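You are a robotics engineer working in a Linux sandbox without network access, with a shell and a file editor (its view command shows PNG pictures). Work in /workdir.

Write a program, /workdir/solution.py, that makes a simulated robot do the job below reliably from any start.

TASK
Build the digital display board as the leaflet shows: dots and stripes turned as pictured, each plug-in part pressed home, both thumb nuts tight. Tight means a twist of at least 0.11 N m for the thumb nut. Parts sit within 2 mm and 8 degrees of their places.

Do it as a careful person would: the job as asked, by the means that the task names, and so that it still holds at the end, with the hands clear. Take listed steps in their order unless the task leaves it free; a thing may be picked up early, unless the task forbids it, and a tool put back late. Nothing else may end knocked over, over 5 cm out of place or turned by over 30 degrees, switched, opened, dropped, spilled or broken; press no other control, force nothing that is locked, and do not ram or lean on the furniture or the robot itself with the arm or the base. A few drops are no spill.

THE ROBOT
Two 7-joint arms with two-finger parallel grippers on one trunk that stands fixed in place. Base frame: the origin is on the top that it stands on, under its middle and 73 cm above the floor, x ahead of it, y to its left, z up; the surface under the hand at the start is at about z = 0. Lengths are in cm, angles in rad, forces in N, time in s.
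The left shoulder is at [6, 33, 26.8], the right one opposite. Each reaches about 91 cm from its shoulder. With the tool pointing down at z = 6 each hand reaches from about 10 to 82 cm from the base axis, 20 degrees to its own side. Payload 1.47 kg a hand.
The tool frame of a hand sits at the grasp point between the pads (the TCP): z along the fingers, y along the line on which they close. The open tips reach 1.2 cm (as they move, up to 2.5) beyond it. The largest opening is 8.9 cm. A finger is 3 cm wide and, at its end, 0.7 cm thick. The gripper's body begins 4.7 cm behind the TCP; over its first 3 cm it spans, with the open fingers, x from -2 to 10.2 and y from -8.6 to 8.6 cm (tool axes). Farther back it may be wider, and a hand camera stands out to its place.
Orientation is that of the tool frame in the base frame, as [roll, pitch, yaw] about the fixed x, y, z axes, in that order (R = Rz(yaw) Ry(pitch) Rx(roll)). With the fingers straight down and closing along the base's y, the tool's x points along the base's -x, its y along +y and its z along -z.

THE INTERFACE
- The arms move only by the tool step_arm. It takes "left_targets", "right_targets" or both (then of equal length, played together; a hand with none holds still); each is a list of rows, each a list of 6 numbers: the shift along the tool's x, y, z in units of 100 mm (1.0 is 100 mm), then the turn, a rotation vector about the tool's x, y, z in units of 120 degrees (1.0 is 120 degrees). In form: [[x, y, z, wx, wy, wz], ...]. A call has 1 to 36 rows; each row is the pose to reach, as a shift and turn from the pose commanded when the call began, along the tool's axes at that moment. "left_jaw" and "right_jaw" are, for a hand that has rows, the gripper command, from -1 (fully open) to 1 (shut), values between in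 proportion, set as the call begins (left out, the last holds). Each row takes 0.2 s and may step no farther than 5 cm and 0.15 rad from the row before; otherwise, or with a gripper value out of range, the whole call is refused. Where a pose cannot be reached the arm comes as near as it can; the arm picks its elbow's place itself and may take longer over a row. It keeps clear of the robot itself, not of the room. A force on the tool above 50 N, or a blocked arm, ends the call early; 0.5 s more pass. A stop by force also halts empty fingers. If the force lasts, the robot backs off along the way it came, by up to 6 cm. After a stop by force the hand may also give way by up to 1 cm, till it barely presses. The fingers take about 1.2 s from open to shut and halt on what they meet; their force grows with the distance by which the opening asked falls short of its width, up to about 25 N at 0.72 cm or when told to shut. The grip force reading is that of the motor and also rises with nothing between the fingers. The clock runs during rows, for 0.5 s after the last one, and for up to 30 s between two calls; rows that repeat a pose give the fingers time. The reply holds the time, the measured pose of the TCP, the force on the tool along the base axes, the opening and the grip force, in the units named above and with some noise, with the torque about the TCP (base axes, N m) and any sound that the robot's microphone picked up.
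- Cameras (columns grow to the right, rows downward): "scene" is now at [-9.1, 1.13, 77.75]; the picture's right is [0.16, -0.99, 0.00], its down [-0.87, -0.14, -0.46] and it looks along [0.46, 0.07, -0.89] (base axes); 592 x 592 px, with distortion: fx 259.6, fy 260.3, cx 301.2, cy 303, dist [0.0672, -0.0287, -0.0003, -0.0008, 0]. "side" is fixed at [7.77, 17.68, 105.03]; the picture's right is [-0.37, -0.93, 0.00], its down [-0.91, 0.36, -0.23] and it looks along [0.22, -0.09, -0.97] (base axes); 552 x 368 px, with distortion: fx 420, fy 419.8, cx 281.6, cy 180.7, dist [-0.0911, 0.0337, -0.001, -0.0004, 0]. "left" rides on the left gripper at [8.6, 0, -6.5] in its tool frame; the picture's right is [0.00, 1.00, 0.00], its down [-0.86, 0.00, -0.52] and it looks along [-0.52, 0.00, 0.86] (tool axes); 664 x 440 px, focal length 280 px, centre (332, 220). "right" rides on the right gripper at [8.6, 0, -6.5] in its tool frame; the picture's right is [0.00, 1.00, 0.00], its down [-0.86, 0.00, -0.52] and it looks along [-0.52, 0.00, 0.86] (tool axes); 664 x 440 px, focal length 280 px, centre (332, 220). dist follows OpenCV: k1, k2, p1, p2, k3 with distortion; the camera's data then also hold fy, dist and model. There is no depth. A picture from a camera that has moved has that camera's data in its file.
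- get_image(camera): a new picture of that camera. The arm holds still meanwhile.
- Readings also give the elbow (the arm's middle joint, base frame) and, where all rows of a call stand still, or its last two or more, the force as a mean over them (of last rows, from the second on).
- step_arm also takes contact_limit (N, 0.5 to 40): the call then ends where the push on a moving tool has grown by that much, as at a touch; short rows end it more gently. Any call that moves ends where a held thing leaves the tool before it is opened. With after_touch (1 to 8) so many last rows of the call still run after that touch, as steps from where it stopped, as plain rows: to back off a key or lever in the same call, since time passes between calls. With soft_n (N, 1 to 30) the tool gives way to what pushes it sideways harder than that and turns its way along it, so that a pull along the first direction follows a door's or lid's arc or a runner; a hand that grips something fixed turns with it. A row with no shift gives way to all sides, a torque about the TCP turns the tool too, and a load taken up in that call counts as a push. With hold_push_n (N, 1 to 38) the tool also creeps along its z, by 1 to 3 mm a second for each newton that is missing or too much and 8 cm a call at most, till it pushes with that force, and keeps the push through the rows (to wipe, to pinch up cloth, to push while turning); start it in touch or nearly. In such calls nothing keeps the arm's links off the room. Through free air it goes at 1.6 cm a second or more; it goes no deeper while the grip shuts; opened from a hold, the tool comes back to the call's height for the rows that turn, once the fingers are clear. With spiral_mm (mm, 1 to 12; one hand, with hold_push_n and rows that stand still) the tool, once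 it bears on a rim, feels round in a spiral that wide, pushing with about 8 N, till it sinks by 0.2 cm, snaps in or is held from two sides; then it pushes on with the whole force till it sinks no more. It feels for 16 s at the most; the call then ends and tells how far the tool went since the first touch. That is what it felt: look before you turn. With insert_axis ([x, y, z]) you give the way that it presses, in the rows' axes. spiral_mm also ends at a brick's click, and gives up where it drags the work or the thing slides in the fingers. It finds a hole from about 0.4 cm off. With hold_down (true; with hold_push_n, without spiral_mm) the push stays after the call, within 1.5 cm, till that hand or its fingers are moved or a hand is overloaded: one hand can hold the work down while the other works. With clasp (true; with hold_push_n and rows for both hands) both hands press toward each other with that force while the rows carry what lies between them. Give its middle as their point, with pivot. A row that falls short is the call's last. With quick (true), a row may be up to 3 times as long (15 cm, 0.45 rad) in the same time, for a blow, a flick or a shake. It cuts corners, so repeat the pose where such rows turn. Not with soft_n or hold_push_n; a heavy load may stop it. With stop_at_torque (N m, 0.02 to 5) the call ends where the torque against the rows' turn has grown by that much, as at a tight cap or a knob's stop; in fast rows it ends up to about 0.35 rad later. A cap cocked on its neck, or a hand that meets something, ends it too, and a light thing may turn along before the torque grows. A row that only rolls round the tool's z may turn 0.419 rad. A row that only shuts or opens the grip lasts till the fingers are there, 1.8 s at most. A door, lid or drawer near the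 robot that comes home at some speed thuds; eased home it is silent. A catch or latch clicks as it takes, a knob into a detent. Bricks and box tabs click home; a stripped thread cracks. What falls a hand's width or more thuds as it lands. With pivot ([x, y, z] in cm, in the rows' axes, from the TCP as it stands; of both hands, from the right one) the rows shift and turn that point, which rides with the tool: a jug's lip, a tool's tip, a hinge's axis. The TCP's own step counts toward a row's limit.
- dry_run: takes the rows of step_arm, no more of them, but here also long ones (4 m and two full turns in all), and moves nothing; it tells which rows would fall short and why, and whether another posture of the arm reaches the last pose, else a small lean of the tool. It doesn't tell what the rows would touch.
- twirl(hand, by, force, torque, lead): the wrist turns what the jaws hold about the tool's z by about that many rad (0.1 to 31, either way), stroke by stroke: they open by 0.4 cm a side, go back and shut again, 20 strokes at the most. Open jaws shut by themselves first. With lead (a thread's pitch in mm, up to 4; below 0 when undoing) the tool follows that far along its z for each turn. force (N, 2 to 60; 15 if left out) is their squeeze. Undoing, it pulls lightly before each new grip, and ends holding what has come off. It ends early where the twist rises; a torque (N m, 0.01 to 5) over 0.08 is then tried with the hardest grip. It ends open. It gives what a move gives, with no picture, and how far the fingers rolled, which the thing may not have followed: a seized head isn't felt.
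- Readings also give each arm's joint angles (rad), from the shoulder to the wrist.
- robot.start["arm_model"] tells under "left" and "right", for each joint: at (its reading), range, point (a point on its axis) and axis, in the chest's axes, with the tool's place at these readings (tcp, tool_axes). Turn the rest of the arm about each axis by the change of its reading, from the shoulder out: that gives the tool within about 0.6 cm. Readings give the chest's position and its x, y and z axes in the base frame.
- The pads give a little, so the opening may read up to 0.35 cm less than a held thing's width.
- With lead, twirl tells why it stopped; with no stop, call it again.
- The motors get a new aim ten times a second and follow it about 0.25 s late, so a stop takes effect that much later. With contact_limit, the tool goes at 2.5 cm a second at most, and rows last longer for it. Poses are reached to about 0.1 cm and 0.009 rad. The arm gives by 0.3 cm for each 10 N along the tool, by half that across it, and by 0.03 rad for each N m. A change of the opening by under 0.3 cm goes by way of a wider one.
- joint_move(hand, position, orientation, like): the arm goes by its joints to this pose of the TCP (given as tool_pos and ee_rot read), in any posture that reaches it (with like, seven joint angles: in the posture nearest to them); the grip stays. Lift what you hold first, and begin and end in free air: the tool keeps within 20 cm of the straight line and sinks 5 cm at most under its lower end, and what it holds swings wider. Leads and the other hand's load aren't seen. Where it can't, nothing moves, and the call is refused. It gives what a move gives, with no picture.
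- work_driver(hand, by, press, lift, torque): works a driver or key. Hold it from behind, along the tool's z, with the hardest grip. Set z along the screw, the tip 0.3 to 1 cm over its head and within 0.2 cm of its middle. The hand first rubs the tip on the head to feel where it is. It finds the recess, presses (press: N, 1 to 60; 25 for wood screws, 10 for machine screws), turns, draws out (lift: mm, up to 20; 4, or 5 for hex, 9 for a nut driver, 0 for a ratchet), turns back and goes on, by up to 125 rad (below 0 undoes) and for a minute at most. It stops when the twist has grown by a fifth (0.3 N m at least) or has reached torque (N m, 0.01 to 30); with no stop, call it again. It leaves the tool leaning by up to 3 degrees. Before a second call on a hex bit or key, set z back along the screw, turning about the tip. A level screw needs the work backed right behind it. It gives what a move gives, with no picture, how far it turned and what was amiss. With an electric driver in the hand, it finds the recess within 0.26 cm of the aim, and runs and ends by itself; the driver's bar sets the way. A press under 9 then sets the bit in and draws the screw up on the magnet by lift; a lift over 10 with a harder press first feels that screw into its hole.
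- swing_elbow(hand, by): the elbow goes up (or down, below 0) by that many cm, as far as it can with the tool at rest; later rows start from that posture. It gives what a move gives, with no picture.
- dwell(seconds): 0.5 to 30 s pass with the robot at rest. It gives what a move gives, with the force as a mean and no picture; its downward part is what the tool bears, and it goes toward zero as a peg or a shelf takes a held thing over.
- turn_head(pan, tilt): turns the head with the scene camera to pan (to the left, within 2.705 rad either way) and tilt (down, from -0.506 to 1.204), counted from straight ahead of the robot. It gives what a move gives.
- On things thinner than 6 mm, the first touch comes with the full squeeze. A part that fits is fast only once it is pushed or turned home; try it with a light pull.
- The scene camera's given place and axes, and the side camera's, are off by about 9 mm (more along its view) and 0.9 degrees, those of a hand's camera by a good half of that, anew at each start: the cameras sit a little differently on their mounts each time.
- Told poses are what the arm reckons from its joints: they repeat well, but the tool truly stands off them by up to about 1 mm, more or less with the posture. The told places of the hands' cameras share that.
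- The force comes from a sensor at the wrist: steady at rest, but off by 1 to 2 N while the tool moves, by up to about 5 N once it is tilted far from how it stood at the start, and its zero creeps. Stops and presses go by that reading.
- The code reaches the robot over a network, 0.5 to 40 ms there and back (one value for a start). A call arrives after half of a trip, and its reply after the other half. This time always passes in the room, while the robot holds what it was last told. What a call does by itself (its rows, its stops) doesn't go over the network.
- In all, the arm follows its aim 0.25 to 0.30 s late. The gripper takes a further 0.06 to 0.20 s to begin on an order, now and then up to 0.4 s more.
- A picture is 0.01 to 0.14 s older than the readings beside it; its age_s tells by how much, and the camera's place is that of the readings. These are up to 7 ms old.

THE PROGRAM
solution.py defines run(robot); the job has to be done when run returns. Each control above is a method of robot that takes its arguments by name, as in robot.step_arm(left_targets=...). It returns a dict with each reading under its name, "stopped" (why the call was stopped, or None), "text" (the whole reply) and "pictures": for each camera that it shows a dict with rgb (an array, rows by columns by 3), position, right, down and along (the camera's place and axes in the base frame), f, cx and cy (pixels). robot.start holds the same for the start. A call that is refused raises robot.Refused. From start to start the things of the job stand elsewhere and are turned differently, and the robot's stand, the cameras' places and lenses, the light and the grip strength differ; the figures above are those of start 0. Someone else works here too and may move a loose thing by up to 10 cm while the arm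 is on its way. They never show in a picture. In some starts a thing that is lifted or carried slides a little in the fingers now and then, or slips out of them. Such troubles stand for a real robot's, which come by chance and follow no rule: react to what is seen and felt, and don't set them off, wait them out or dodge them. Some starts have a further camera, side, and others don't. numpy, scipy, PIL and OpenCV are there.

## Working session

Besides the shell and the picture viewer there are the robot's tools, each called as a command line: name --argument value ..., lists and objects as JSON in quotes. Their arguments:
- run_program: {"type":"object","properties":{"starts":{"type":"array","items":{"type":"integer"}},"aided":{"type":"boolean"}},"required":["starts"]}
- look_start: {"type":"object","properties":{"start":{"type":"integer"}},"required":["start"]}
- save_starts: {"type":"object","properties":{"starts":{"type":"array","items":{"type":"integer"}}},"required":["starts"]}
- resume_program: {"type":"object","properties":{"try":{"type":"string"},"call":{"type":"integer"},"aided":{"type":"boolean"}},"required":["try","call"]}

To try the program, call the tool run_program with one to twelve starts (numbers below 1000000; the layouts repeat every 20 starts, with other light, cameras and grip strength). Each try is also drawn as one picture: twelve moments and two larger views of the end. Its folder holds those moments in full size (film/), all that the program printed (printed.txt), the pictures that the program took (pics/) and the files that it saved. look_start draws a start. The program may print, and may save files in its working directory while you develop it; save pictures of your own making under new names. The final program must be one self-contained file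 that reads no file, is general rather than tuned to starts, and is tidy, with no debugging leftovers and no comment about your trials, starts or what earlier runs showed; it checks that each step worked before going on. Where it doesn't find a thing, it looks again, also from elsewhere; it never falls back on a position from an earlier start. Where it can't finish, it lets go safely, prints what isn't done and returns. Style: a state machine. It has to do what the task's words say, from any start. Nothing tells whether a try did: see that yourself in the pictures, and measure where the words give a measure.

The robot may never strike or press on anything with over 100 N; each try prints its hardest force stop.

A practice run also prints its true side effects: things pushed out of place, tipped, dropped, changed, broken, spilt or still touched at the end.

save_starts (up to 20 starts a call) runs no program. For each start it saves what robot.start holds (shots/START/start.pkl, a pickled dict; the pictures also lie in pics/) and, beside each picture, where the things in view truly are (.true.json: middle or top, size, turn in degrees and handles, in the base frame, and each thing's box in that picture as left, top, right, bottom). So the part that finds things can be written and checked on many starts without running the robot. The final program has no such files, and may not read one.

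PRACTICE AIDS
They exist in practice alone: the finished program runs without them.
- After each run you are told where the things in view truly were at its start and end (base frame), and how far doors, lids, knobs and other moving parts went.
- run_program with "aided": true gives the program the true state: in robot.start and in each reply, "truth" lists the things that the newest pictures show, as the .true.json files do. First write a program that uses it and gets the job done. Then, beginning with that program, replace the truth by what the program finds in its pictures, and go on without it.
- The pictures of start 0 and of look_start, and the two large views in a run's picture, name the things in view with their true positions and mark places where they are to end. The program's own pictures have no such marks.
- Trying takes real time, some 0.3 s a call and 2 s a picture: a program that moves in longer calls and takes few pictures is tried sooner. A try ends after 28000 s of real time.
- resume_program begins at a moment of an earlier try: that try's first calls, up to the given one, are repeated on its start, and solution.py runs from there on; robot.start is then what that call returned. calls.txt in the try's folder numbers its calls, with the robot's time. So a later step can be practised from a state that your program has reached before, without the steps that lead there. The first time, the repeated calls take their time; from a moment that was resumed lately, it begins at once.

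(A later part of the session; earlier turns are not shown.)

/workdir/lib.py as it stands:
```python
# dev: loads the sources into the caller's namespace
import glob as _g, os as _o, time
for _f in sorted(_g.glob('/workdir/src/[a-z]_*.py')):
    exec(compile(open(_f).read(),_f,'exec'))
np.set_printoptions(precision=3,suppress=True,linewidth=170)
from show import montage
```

```bash
cd /workdir; cat src/l_job.py
```

```text
# ----------------------------------------------------------------------------
# The job, as a state machine
# ----------------------------------------------------------------------------

MOST_SETBACKS, MOST_MOVES, MOST_PUT_DOWNS = 16, 16, 3
NUT_TORQUE, THREAD_PITCH = 0.16, 0.07
STRIPE_PLAY = 4.5


class State(Enum):
    FIND_BOARD = auto()
    CALIBRATE = auto()
    SURVEY = auto()
    CHOOSE = auto()
    SEARCH = auto()
    INSPECT = auto()
    PLAN = auto()
    DRAG = auto()
    PICK = auto()
    LIFT = auto()
    SHOW = auto()
    SET_DOWN = auto()
    UNLOAD = auto()
    SEAT = auto()
    VERIFY = auto()
    PRESS = auto()
    ALIGN = auto()
    TWIST = auto()
    TIGHTEN = auto()
    FINAL_CHECK = auto()
    RECOVER = auto()
    FINISH = auto()
    DONE = auto()


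class Job:
    """Each state is the method of its name, which does one step, checks it and gives the next state."""

    def __init__(self, robot):
        self.rig = Rig(robot)
        self.arms = list(self.rig.arms.values())
        self.table = None
        self.board_views = {}
        self.seat = self.part = self.move = None
        self.views, self.hints = [], []
        self.setbacks = self.moves = self.put_downs = self.unloaded = 0
        self.snapped = self.pressed = False
        self.checked = set()

    def run(self, state=State.FIND_BOARD):
        while state is not State.DONE:
            state = self.step(state)

    def step(self, state):
        try:
            return getattr(self, f"on_{state.name.lower()}")()
        except (Trouble, self.rig.robot.Refused) as trouble:
            print(f"{self.seat.label if self.seat else 'setting up'}: {trouble}")
            self.setbacks += 1
            if isinstance(trouble, Slipped):
                self.hints.append(trouble.place)
            if state is State.FINISH:
                return State.DONE
            return State.RECOVER if self.setbacks < MOST_SETBACKS + MOST_PUT_DOWNS + 2 else State.FINISH

    # -- helpers

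    def park(self, arm):
        y = min(39, self.table.board[1, 3] + 38) if arm.name == "left" else -42
        arm.park([pose([x, y, 26], downward(side)) for x in (26, 30) for side in (-30, 0, 30)])

    def use(self, arm):
        """Only one arm at a time is out over the table."""
        if arm.other.out:
            self.park(arm.other)
        self.rig.busy = arm
        return arm

    def look_at(self, point, arm=None, side=None, **how):
        """Views of a point by the given arm, or else by the handier one."""
        def distance(candidate):
            return np.linalg.norm(point - candidate.chain.shoulder) - 12 * (candidate is self.rig.busy)

        arm = arm or min(self.arms, key=distance)
        try:
            return look_at(self.use(arm), point, side, **how)
        except NoWay:
            return look_at(self.use(arm.other), point, side, **how)

    def update_room(self):
        board = self.table.board[:3, 3]
        anywhere = [pose([board[0] + 14, y, 0]) for y in (-42, 0, 42)]
        self.rig.room = room_shape(board, [self.table.fixtures[LEAFLET]] if LEAFLET in self.table.fixtures else anywhere)
        self.rig.relief = self.table.relief()

    def place_of(self, seat):
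        return self.table.board @ seat.place

    def stands_in_seat(self, part):
        shift, turn = misfit(part, self.place_of(self.seat))
        return part.kind is self.seat.kind and np.hypot(*shift[:2]) < 0.3 and shift[2] < self.seat.entry and turn < 20

    def settle(self):
        """The part is home. That ends its step, unless it has a stripe to be checked."""
        if self.seat.kind.striped:
            return State.ALIGN
        self.table.seated[self.seat] = self.seat.place
        return State.CHOOSE

    def check_board(self, views):
        if self.table.adjust_fixture(BOARD, views) < 0.3 and not self.table.follow_fixture(BOARD, views):
            self.hints.append(None)
            raise Trouble("the board is not where it was")

    # -- getting to know the table

    def on_find_board(self):
        board = rough_board(self.rig.robot.start["pictures"].values())
        for pan, tilt in ((0, 1.0), (0.6, 1.0), (-0.6, 1.0), (0, 0.6)):
            if board is None:
                self.rig.call("turn_head", pan=pan, tilt=tilt)
                board = rough_board([self.rig.robot.get_image(camera="scene")["pictures"]["scene"]])
        if board is None:
            raise Trouble("the board is not in sight")
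        self.table = Table(board)
        self.update_room()
        self.rig.busy = self.rig.arms["right"]
        return State.CALIBRATE

    def on_calibrate(self):
        """Learn how a hand's camera sits, from four sides over the board."""
        arm = self.use(next(arm for arm in self.arms if arm not in self.board_views))
        place = self.table.board[:3, 3] + 10.5 * Z
        postures = arm.best_postures([pose(place, downward(0))])[0]
        if not len(postures):
            raise NoWay(f"the {arm.name} arm does not reach the board")
        sense = np.sign(arm.chain.frames(postures[:1])[0, 6, 2, :3] @ arm.chain.axes[6])
        sides = sorted(np.arange(0, 360, 90) + 35 * self.setbacks, key=lambda side: wrap(np.degrees(postures[0, 6]) + sense * side))
        views = []
        for side in sides:
            with suppress(NoWay):
                arm.travel(pose(place, downward(side)), width=FULL_OPENING * (side != sides[-1]))
                arm.stay(2)
                views.append(arm.look())
        if len(views) < 3:
            raise NoWay(f"the {arm.name} hand can't turn over the board")
        for view in views:
            view.develop()
            view.expect([])
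        board = self.table.board if self.board_views else seek(views, BOARD, range(-120, -59, 5))[0]
        board, share = calibrate(arm.camera, views, board)
        note("calibrated", round(share, 2), board[:2, 3].round(2), round(heading(board[:3, 0]), 2), np.median(arm.camera.casts, axis=0).round(2))
        if share < 0.45:
            arm.camera.error = np.eye(4)
            raise Trouble(f"the {arm.name} camera does not make out the board")
        self.table.fixtures[BOARD] = board
        self.board_views[arm] = views + self.sweep(arm)
        return State.SURVEY if len(self.board_views) == 2 else State.CALIBRATE

    def sweep(self, arm):
        """Views of the arm's half of the table."""
        x, y = self.table.board[:2, 3] + RANDOM.uniform(-3, 3, 2) * (self.seat is not None)
        views = []
        for ahead, aside in ((11, 7), (11, 22), (11, 37), (-11, 37), (-11, 22), (-11, 7)):
            point = [max(17, x + ahead), y + (aside if arm.name == "left" else -aside), 0]
            with suppress(NoWay):
                arm.travel_to_any([[looking(point, 22, side, 25, 6)] for side in (-120, -90, -60, 60, 90, 120)], width=0)
                views.append(arm.look())
        return views

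    def on_survey(self):
        """Map the whole table anew."""
        views = []
        for arm in sorted(self.arms, key=lambda arm: arm is not self.rig.busy):
            views += self.board_views[arm] or self.sweep(self.use(arm))
            self.board_views[arm] = []
        self.table.map(views)
        self.update_room()
        return State.CHOOSE

    # -- finding the next part

    def on_choose(self):
        seat = next((seat for seat in SEATS if seat not in self.table.seated), None)
        if seat is not self.seat:
            self.seat, self.setbacks, self.moves, self.pressed = seat, 0, 0, False
        if seat is None:
            return State.FINAL_CHECK
        if self.setbacks >= MOST_SETBACKS:
            return State.FINISH
        parts = [part for part in self.table.loose if part.kind is seat.kind]
        parts = [part for part in parts if part.belief > SURE] or parts
        if not parts or self.hints:
            return State.SEARCH
        self.update_room()
        moves = [Planner(self.rig, self.table, part).to_seat(seat, self.arms) for part in parts]
        self.part, self.move = min(zip(parts, moves), key=lambda pair: pair[1].cost if pair[1] else MOST_COST + 1 / pair[0].belief)
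        return State.INSPECT

    def on_search(self):
        """Look where something went missing, then closer at doubtful parts, then everywhere."""
        if self.hints:
            point = self.hints.pop()
            if point is None:
                return State.SURVEY
            views = self.look_at(point * [1, 1, 0], close=False)
            self.table.find_missing(views, plan_round(point, 14, 14))
            return State.CHOOSE
        doubtful = self.table.doubtful()
        if doubtful:
            self.part, self.move = doubtful[0], None
            return State.INSPECT
        self.hints.append(None)
        self.setbacks += 2
        raise Trouble(f"no {self.seat.kind.name} is in sight")

    def on_inspect(self):
        """Look closely at the part and at what lies next to it."""
        table, point = self.table, self.part.middle
        side = heading((self.move.start @ self.move.hold)[:3, 0]) if self.move else None
        try:
            self.views = self.look_at(point, self.move and self.move.arm, side, facing=self.part.telling_sides())
        except NoWay:
            if self.part.belief < SURE:
                table.loose.remove(self.part)
                table.blanks.append(point)
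            self.part.inspected = True
            raise
        for shape, _ in around(table.fixtures.items(), point, 2):
            if shape is not LEAFLET:
                table.adjust_fixture(shape, self.views)
        neighbours = [part for part in table.loose if part is not self.part and np.linalg.norm(part.middle - point) < 4.5]
        self.part = table.review(self.views, self.part, afresh=True)
        if not self.part:
            self.hints.append(point)
            self.setbacks += 0.5
            return State.CHOOSE
        for part in neighbours:
            table.review(self.views, part)
        table.find_parts(self.views, plan_round(point, 5, 5))
        return State.PLAN if self.part.kind is self.seat.kind else State.CHOOSE

    def on_plan(self):
        """Find a way to the seat; failing that, make room."""
        self.update_room()
        self.moves += 1
        if self.moves > MOST_MOVES:
            return State.FINISH
        if self.stands_in_seat(self.part) and not self.pressed:
            if self.seat.screws:
                return State.TIGHTEN
            self.table.loose.remove(self.part)
            self.snapped = False
            return State.VERIFY
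        planner = Planner(self.rig, self.table, self.part)
        self.move = planner.next_move(self.seat, self.arms, FAIR_COST + 3 * (self.moves - 1))
        if self.move:
            return State.PICK
        points = np.array([self.part.middle, self.place_of(self.seat)[:3, 3]])
        gaps = {part: part.kind.shape.distance(apply(inv(part.pose), points)).min() for part in self.table.loose if part is not self.part}
        for part in sorted(gaps, key=gaps.get):
            self.move = gaps[part] < 4 and Planner(self.rig, self.table, part).aside(self.arms)
            if self.move:
                self.part = part
                return State.PICK
        self.move = planner.last_resort(self.arms)
        if not self.move:
            for arm in self.arms:
                arm.unreached.clear()
            raise Trouble("there is no way to take hold of the part")
        return State.PICK if self.move.grabs else State.DRAG

    # -- moving it

    def on_drag(self):
        """Where the fingers don't fit round a part, a fingertip on top of it draws it clear."""
        move, arm = self.move, self.use(self.move.arm)
        start, goal = move.start @ move.hold, move.goal @ move.hold
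        arm.approach(shifted(start, 0.6 * Z), [start, goal], 0)
        sink(arm, arm.aim, 0.8, 2)
        arm.follow([arm.aim] * 4 + through([arm.aim, shifted(arm.aim, (goal - start)[:3, 3])], 0.15), rest=1, hold_push_n=3)
        arm.aim = arm.pose
        arm.glide(shifted(arm.aim, 0.5 * Z), shifted(arm.aim, 2.5 * Z), step=0.3, rest=1)
        self.part.pose, self.move = shifted(move.start, 0.75 * (goal - start)[:3, 3]), None
        return State.INSPECT

    def on_pick(self):
        move, kind, arm = self.move, self.part.kind, self.use(self.move.arm)
        grasp = move.start @ move.hold
        arm.approach(shifted(grasp, HOVER * way_out(grasp)), [grasp], move.width + 2 * move.gap)
        arm.stay(3)
        view, self.unloaded = arm.look(), arm.force[2]
        start = self.table.track(self.part, move.start, view, [other for other in self.views if other.camera is view.camera])
        if start is None:
            self.setbacks += 1
            return State.INSPECT if self.setbacks < MOST_SETBACKS else State.RECOVER
        grasp, move.start = start @ move.hold, start
        arm.glide(shifted(grasp, 1.5 * way_out(grasp)), grasp, step=0.3, rest=1, contact_limit=4)
        if np.linalg.norm(arm.pose[:3, 3] - grasp[:3, 3]) > 0.3:
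            arm.unreached.append(grasp)
            raise Trouble("the fingers met something on their way down")
        arm.stay(2, width=0)
        if move.grabs and arm.opening > 0.2:
            move.width = arm.opening
        if not arm.holds(move.width):
            raise Trouble(f"the fingers shut to {arm.opening:.1f} cm instead of {move.width:.1f}")
        move.hold = move.hold @ pose((inv(grasp) @ arm.pose)[:3, 3] * [1, 0, 1])
        arm.held, arm.held_width = (kind, inv(move.hold)), move.width
        return State.TWIST if move.twists else State.LIFT

    def on_lift(self):
        """Lift the part, gently at first where it may be stuck."""
        move, kind, arm, start, unloaded = self.move, self.part.kind, self.move.arm, self.move.start, self.unloaded
        on_board = BOARD.distance(apply(inv(self.table.board), self.part.middle)) < 2 and self.part.middle[2] > PCB_TOP
        plugged, trial = kind.pins and start[2, 2] > 0.8 and start[2, 3] > 0.6, 0.55 if on_board else 1.2
        stuck = (on_board or plugged) and not lift_off(arm, trial, unloaded)
        if stuck and not (plugged and pry(arm, apply(start, PIN * Z), trial, unloaded)):
            let_go(arm)
            self.pressed = False
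            raise Trouble("the part is stuck fast")
        self.table.loose.remove(self.part)
        self.put_downs = 0
        arm.glide(*[shifted(arm.aim, height * (Z + outward(arm.aim))) for height in (1.0, 2.5)], step=0.5)
        if stuck:
            raise Trouble("the part had to be pried loose, and needs a new grip")
        if move.grabs:
            return State.UNLOAD
        return State.SET_DOWN if not move.seats else State.SHOW if kind.round and kind.pins else State.SEAT

    def on_show(self):
        """A round part may sit turned in the fingers: let the other hand's camera see how its pins stand."""
        move, arm, kind = self.move, self.move.arm, self.part.kind
        views = show_foot(arm, move.hold, kind.striped)
        self.use(arm)
        turn = turn_in_hand(views, kind, arm.pose @ inv(move.hold), arm)
        if turn is None:
            raise Trouble("the pins don't show where they should be")
        move.start, move.hold = move.start @ pose(R=rot(Z, turn)), pose(R=rot(Z, -turn)) @ move.hold
        arm.held = kind, inv(move.hold)
        onward = Planner(self.rig, self.table, self.part).carry_on(move, self.seat)
        if not onward:
            raise Trouble("the pins point the wrong way for this grip")
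        self.move = onward
        return State.SEAT

    def on_set_down(self):
        move, arm, kind = self.move, self.move.arm, self.part.kind
        T, back = move.goal @ move.hold, move.goal is move.start
        arm.approach(shifted(T, 1.3 * Z), [T])
        drop = 0 if back else apply(move.goal, kind.shape.corners)[:, 2].min()
        sink(arm, arm.aim, arm.aim[2, 3] - T[2, 3] + 0.1 * (drop < 0.1), 2)
        self.table.loose.append(replace(self.part, pose=shifted(move.goal, -drop * Z), leaning=back and self.part.leaning, inspected=False))
        let_go(arm, move.gap if back else WIDE_GAP)
        return State.CHOOSE

    def on_unload(self):
        """A part that is held just anyhow is put down in the open, and then looked for there."""
        self.hints.append(empty_hand(self.move.arm, Planner(self.rig, self.table, self.part).free_spots()))
        return State.CHOOSE

    def on_seat(self):
        """Lower the part into its seat, feel for the seat if it stands on the rim, and push it home."""
        move, arm, seat = self.move, self.move.arm, self.seat
        tool = inv(self.table.board) @ move.goal @ move.hold
        lift = max(0.0, (apply(inv(self.table.board) @ move.goal, seat.kind.middle) - apply(seat.place, seat.kind.middle))[2])
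        above = seat.entry - lift + 0.3
        arm.approach(shifted(self.table.board @ tool, (above + 0.3) * Z), [self.table.board @ tool])
        self.check_board([arm.look()])
        home = self.table.board @ tool
        arm.glide(shifted(home, above * Z), step=0.3, rest=4)
        snaps, unloaded = self.rig.snaps, arm.force[2]

        def short():
            return arm.pose[2, 3] - home[2, 3]

        def entered():
            return self.rig.snaps > snaps or (short() < np.clip(above - 0.62, 0.2, 0.6) and np.hypot(*(arm.pose - home)[:2, 3]) < 0.5)

        force = min(seat.push, FIRST_PUSH)
        sink(arm, arm.aim, above + (0 if lift > 0.1 else 0.15 + GIVE * force), force)
        note("push", round(short(), 2), self.rig.snaps > snaps)
        if entered() and seat.snaps:
            sink(arm, arm.aim, arm.aim[2, 3] - home[2, 3] + 0.25 + GIVE * seat.push, seat.push)
            note("push on", round(short(), 2), self.rig.snaps > snaps)
        if self.rig.snaps == snaps and (seat.snaps or not entered()):
            feel_for_hole(arm, seat.push)
            note("spiral", round(short(), 2), (arm.pose - home)[:2, 3].round(2), self.rig.snaps > snaps)
        if not entered() and lift_off(arm, 0.6, unloaded):
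            raise Trouble("the part does not go in")
        self.snapped, self.pressed = self.rig.snaps > snaps and short() < 0.12, False
        if seat.screws:
            self.part.pose, self.part.leaning = shifted(self.place_of(seat), short() * Z), True
            self.table.loose.append(self.part)
        let_go(arm)
        return State.TIGHTEN if seat.screws else State.VERIFY

    def on_verify(self):
        """See that the part is in its seat. Where neither a snap nor the picture tells that it is home, it is pressed."""
        seat, table, arm, place = self.seat, self.table, self.rig.busy, self.place_of(self.seat)
        middle = apply(place, seat.kind.middle)
        views = [arm.look()]
        self.check_board(views)
        if turned_round(views, seat.kind, place):
            table.loose.append(Part(seat.kind, place @ seat.kind.turned(rot(Z, 180)), match=SURE, share=1))
            raise Trouble("the part is in its seat the wrong way round")
        shown = self.snapped or table.shows(views, seat.kind, self.place_of(seat))
        if not shown:
            views, known = self.look_at(middle, arm), list(table.loose)
            self.check_board(views)
            shown = table.shows(views, seat.kind, self.place_of(seat))
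        if not shown:
            table.find_parts(views, plan_round(middle, 7, 7))
            found = [part for part in table.loose if part not in known and part.kind is seat.kind]
            if any(not self.stands_in_seat(part) for part in found):
                raise Trouble("the part lies beside its seat")
            table.loose = [part for part in table.loose if part not in found]
            shown = any(abs(misfit(part, place)[0][2]) < 0.15 for part in found)
        if not shown or (seat.snaps and not self.snapped):
            return State.PRESS
        return self.settle()

    def on_press(self):
        """Push the part home with the shut fingertips, which also tell how high it stands."""
        seat, place, relief = self.seat, self.place_of(self.seat), self.table.relief()
        top = np.r_[apply(place, seat.kind.middle)[:2], apply(place, seat.kind.shape.corners)[:, 2].max() + fingertip(0)]
        tools = [pose(top, downward(side)) for side in range(0, 360, 30)]
        options = [(crowding(T[:3, :3], [top], 0, 0, relief, self.rig.room)[0] + arm.reach_cost(T) + 3 * (arm is not self.rig.busy), arm, T)
                   for arm in self.arms for T in tools]
        cost, arm, T = min(options, key=lambda option: option[0])
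        self.pressed = True
        self.hints.append(top)
        if not np.isfinite(cost):
            raise NoWay("there is no room to press the part")
        above, force = seat.entry + 0.4, seat.push + 4
        self.use(arm).approach(shifted(T, above * Z), [T], 0)
        sink(arm, arm.aim, above + 0.15 + GIVE * force, force)
        proud = arm.pose[2, 3] - T[2, 3]
        note("press", round(proud, 2))
        arm.glide(shifted(arm.aim, 2.5 * Z), rest=1)
        if abs(proud) > 0.2:
            raise Trouble("the part does not go home" if proud > 0 else "the part is not in its seat")
        self.hints.pop()
        return self.settle()

    def on_align(self):
        """A capacitor's pins have play in their slot, so see where its stripe points."""
        seat, table, place = self.seat, self.table, self.place_of(self.seat)
        self.views = self.look_at(apply(place, seat.kind.middle), self.rig.busy, facing=[heading(-place[:3, 0])])
        self.check_board(self.views)
        self.part, place = table.stripe(self.views, seat.kind, self.place_of(seat)), self.place_of(seat)
        turn = heading((inv(place) @ self.part.pose)[:3, 0])
        note("align", round(turn, 1), round(self.part.share, 2), (self.part.pose - place)[:3, 3].round(2))
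        if abs(turn) < STRIPE_PLAY and self.part.share > 0.45:
            table.seated[seat] = seat.place
            return State.CHOOSE
        self.part.pose, self.pressed = place @ pose(R=rot(Z, turn)), abs(turn) > 45
        table.loose.append(self.part)
        self.moves += 1
        self.update_room()
        move = Planner(self.rig, table, self.part).best_move([self.part.pose], [place], arms=self.arms)
        if not move or self.pressed or self.part.share < 0.45 or self.moves > MOST_MOVES:
            raise Trouble("the stripe does not point to the left")
        self.move = replace(move, twists=True)
        return State.PICK

    def on_twist(self):
        """Turn a part straight where it stands in its socket."""
        move, arm = self.move, self.move.arm
        turn = np.radians(heading((inv(move.start) @ move.goal)[:3, 0]))
        arm.follow(through([arm.aim, nudged(arm.aim, move.start[:3, 3], np.r_[0, 0, 0, turn * Z])[0]], 0.1, 0.03), rest=3, stop_at_torque=0.2)
        note("twist", round(np.degrees(turn), 1), arm.torque)
        let_go(arm)
        self.table.loose.remove(self.part)
        self.snapped = False
        return State.PRESS

    def on_tighten(self):
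        """Turn a nut down its stud until the twist at the wrist rises to the torque asked for."""
        seat, table, nut, width = self.seat, self.table, self.part, self.part.kind.size[0]
        foot = np.clip(nut.pose[2, 3], TIGHT_NUT, seat.place[2, 3])

        def place(height):
            return shifted(seat.place, (height - seat.place[2, 3]) * Z)

        def tool(side):
            return pose((table.board @ place(foot + 0.17 + fingertip(width)))[:3, 3], downward(side))

        options = [(arm.reach_cost(tool(side)) + (arm is not self.rig.busy), arm, side) for arm in self.arms for side in range(0, 360, 45)]
        _, arm, side = min(options, key=lambda option: option[0])
        self.use(arm).approach(shifted(tool(side), HOVER * Z), [tool(side)], width + 1.0)
        view = arm.look()
        self.check_board([view])
        if table.track(nut, table.board @ place(foot), view, []) is None:
            raise Trouble("the nut does not show on its stud")
        for _ in range(5):
            T = tool(heading(arm.pose[:3, 0]))
            arm.glide(T, step=0.3, rest=1, contact_limit=5)
            if np.linalg.norm(arm.pose[:3, 3] - T[:3, 3]) > 0.3:
                raise Trouble("the fingers met something beside the nut")
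            reply = self.rig.call("twirl", hand=arm.name, by=31, lead=10 * THREAD_PITCH, torque=NUT_TORQUE)
            arm.aim = arm.pose
            rolled = re.search(r"fingers rolled: (-?[\d.]+)", reply["text"])
            foot = max(TIGHT_NUT, foot - (abs(float(rolled[1])) if rolled else 0) * THREAD_PITCH / (2 * np.pi))
            nut.pose = table.board @ place(foot)
            if reply["stopped"]:
                break
        else:
            nut.flip()
            raise Trouble("the nut spins without taking the thread, so it is to be turned over")
        arm.glide(shifted(arm.aim, 3 * Z), step=0.7, rest=1)
        view = arm.look()
        self.check_board([view])
        table.loose.remove(nut)
        if "torque" not in reply["stopped"] or not table.shows([view], nut.kind, table.board @ place(TIGHT_NUT)):
            table.loose.append(nut)
            raise Trouble(f"the nut is not tight yet ({reply['stopped']})")
        table.seated[seat] = place(TIGHT_NUT)
        return State.CHOOSE

    def on_final_check(self):
        """Look over the board once more. A part in the open that doesn't show in its seat is checked again."""
        table = self.table
        views = self.look_at(apply(table.board, [0, -2.5, SOCKET_TOP]))
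        self.check_board(views)
        for seat in SEATS:
            if seat not in self.checked and seat.place[1, 3] < 0:
                self.checked.add(seat)
                del table.seated[seat]
                shown = table.shows(views, seat.kind, self.place_of(seat))
                if not shown or seat.kind.striped:
                    self.seat, self.snapped, self.pressed = seat, False, False
                    return State.ALIGN if shown else State.VERIFY
                table.seated[seat] = seat.place
        return State.FINISH

    # -- when something goes wrong, and at the end

    def on_recover(self):
        """Put down what is held and get clear, then take stock."""
        arm = self.rig.busy
        if arm and arm.other.out and arm.other.parked is not None:
            self.park(arm.other)
        self.rig.call("dwell", seconds=1.5)
        if arm and arm.held:
            self.put_downs += 1 if arm.holds(arm.held_width) else MOST_PUT_DOWNS + 1
            planner = Planner(self.rig, self.table, self.part)
            onward = self.put_downs <= MOST_PUT_DOWNS and planner.carry_on(self.move, None)
            if onward:
                self.move = onward
                return State.SET_DOWN
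            self.hints.append(empty_hand(arm, planner.free_spots()))
        if arm:
            arm.aim = arm.pose
            if arm.headroom(arm.pose) < -0.2:
                let_go(arm, rise=1.5)
            arm.rise()
        if self.setbacks >= MOST_SETBACKS:
            return State.FINISH
        return State.FIND_BOARD if not self.table else State.CALIBRATE if len(self.board_views) < 2 else State.CHOOSE

    def on_finish(self):
        left = [seat.label for seat in SEATS if not self.table or seat not in self.table.seated]
        print("Not done: " + ", ".join(left) if left else "The board is built.")
        arm = self.rig.busy
        if arm and arm.held:
            let_go(arm)
        if arm:
            self.park(arm)
        return State.DONE


def note(*words):
    pass


def run(robot):
    cv2.setNumThreads(1)
    Job(robot).run()
```

View /workdir/runs/049_start604/film.png

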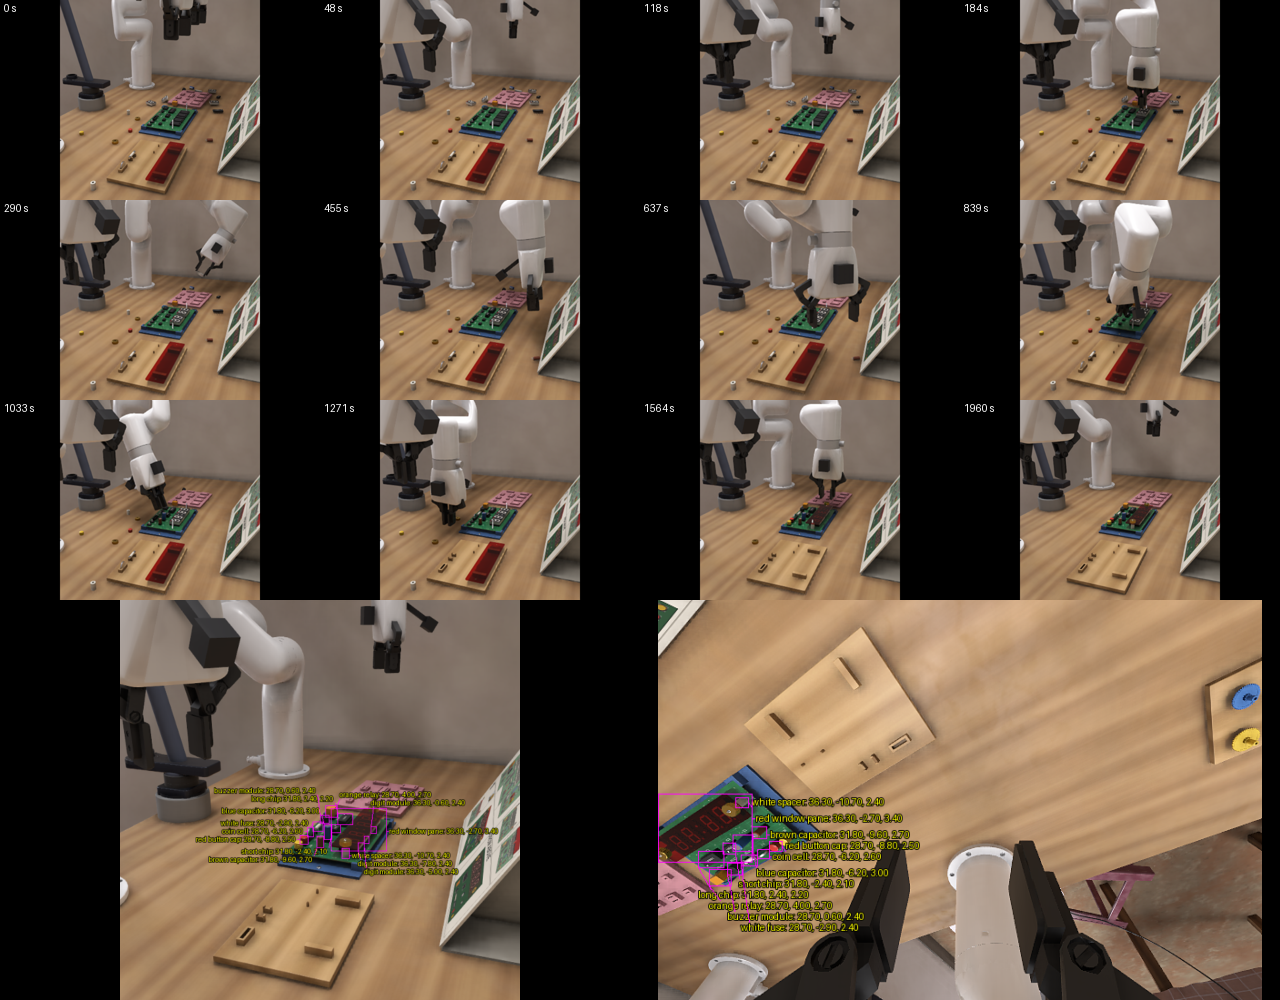

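```bash
cd /workdir; grep -n "note(" src/*.py | cut -c1-200; ls runs/049_start604; ls runs/049_start604/film
```

```text
src/i_parts.py:287:        note("follow", share)
src/i_parts.py:425:        note("review", part.kind.name, "->", best.kind.name, best.middle.round(2), f"up {best.pose[2, 2]:.2f} yaw {heading(best.pose[:3, 0]):.0f} m {best.match:.1f} s {best.share:.2
src/i_parts.py:443:        note("track", (seen.pose - T)[:3, 3].round(2), f"m {seen.match:.1f} s {seen.share:.2f}")
src/i_parts.py:460:        note("shows", (seen.pose - T)[:3, 3].round(2), f"m {seen.match:.1f} s {seen.share:.2f}")
src/k_hand.py:57:    note("load", round(unloaded - arm.force[2], 2))
src/k_hand.py:171:    note("pins", np.round(turns, 1), np.round(shifts, 2).tolist(), np.round(plain, 2))
src/k_hand.py:178:        note("stripe", round(here, 1), round(opposite, 1))
src/l_job.py:153:        note("calibrated", round(share, 2), board[:2, 3].round(2), round(heading(board[:3, 0]), 2), np.median(arm.camera.casts, axis=0).round(2))
src/l_job.py:382:        note("push", round(short(), 2), self.rig.snaps > snaps)
src/l_job.py:385:            note("push on", round(short(), 2), self.rig.snaps > snaps)
src/l_job.py:388:            note("spiral", round(short(), 2), (arm.pose - home)[:2, 3].round(2), self.rig.snaps > snaps)
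src/l_job.py:439:        note("press", round(proud, 2))
src/l_job.py:453:        note("align", round(turn, 1), round(self.part.share, 2), (self.part.pose - place)[:3, 3].round(2))
src/l_job.py:472:        note("twist", round(np.degrees(turn), 1), arm.torque)
src/l_job.py:573:def note(*words):
calls.txt
film
film.png
log.txt
meta.pkl
pics
printed.txt
solution.py
st
start.pkl
swings.pkl
00_0s.png
01_48s.png
02_118s.png
03_184s.png
04_290s.png
05_455s.png
06_637s.png
07_839s.png
08_1033s.png
09_1271s.png
10_1564s.png
11_1960s.png
```

```bash
cd /workdir; cat exp/rv.py | head -50; cat exp/see.py | head -40; ls runs/049_start604/pics | tail -8; cat runs/049_start604/pics/$(ls runs/049_start604/pics | grep json | tail -1) | head -c 700
```

```text
"""dev: rebuild views and job state of a logged run"""
from data import *
exec(open('/workdir/exp/log.py').read().split('RESUME=None')[0].split('_look=Arm.look')[0].replace('def print(','def _p(').replace('def note(','def _n('))
def note(*a): print('  .',*a)
class FakeRobot:
    Refused=type('Refused',(Exception,),{})
    def __init__(s,st): s.start=st
def job_at(run,start,k):
    d=rundir(run,start); st=pickle.load(open(d+'/start.pkl','rb')); job=Job(FakeRobot(st))
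    state,data=_restore(job,f'{d}/st/{k}.pkl'); job.rig.reading=dict(job.rig.reading,**data['reading']); job.update_room(); return job
_M={}
def metas(run,start):
    if (run,start) not in _M:
        d=rundir(run,start); meta=pickle.load(open(d+'/meta.pkl','rb'))
        files=[f for f in sorted(glob.glob(d+'/pics/*.png'),key=lambda f:int(os.path.basename(f).split('_')[0])) if not os.path.basename(f).startswith('000')]
        for m,f in zip(meta,files[len(files)-len(meta):]): m['file']=f
        _M[run,start]=meta
    return _M[run,start]
def view_at(run,start,i,job=None):
    m=dict(metas(run,start)[i]); m['rgb']=cv2.imread(m['file'])[:,:,::-1].copy()
    job=job or job_at(run,start,max(m["state"],3 if os.path.exists(rundir(run,start)+"/st/3.pkl") else 0)); R=dict(job.rig.reading); keep=job.rig.reading; job.rig.reading=R
    for k in ('left','right'): R[k+'_joint angles']=m['q'][k]
    a=job.rig.arms[m['cam']]; v=View(m,a.camera,m['T'][m['cam']],m['w'][m['cam']],a.balls_in_sight(),m['held'] and (KINDS[m['held'][0]],m['held'][1])); v.m=m
    job.rig.reading=keep
    return job,v
import lib; lib.note=note
def _leans(T): R=T[:3,:3]; return f'{heading(R[:,0]):.0f}/{np.degrees(np.arctan2(R[2,0],-R[2,2])):.0f}/{np.degrees(np.arcsin(R[2,1])):.0f}'
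leans=_leans
from rv import *
import sys,argparse
a=argparse.ArgumentParser(); a.add_argument('p',nargs='+'); a.add_argument('-k',type=int,default=3); a.add_argument('-w',type=int,default=100); a.add_argument('-c',type=int,default=2); a.add_argument('-n',action='store_true'); a.add_argument('-g',type=float,default=.7); a.add_argument('-a')
a=a.parse_args(); ims=[]
for p in a.p:
    run,start,i=map(int,p.split(':')); job,v=view_at(run,start,i)
    items=[t for t in job.table.things() if t[0] is not LEAFLET]+([(v.held[0].shape,v.tool@v.held[1])] if v.held else [])
    c=np.array([float(x) for x in a.a.split(',')]) if a.a else apply(v.tool@v.held[1],v.held[0].middle) if v.held else job.part.middle if job.part else apply(v.tool,[0,0,4])
    im=overlay(v,[] if a.n else items,a.k,c,a.w,a.g); cv2.putText(im,p,(4,16),0,.5,(0,255,255),1); ims.append(im)
montage(ims,'v/m.png',a.c,1,False)
978_left.json
978_left.png
988_left.json
988_left.png
993_left.json
993_left.png
999_left.json
999_left.png
{"position": [36.36, -1.92, 15.2], "right": [1.0, -0.0002, 0.0022], "down": [-0.0013, -0.8565, 0.5161], "along": [0.0018, -0.5161, -0.8565], "f": 280.0, "cx": 332.0, "cy": 220.0, "age_s": 0.046}
```

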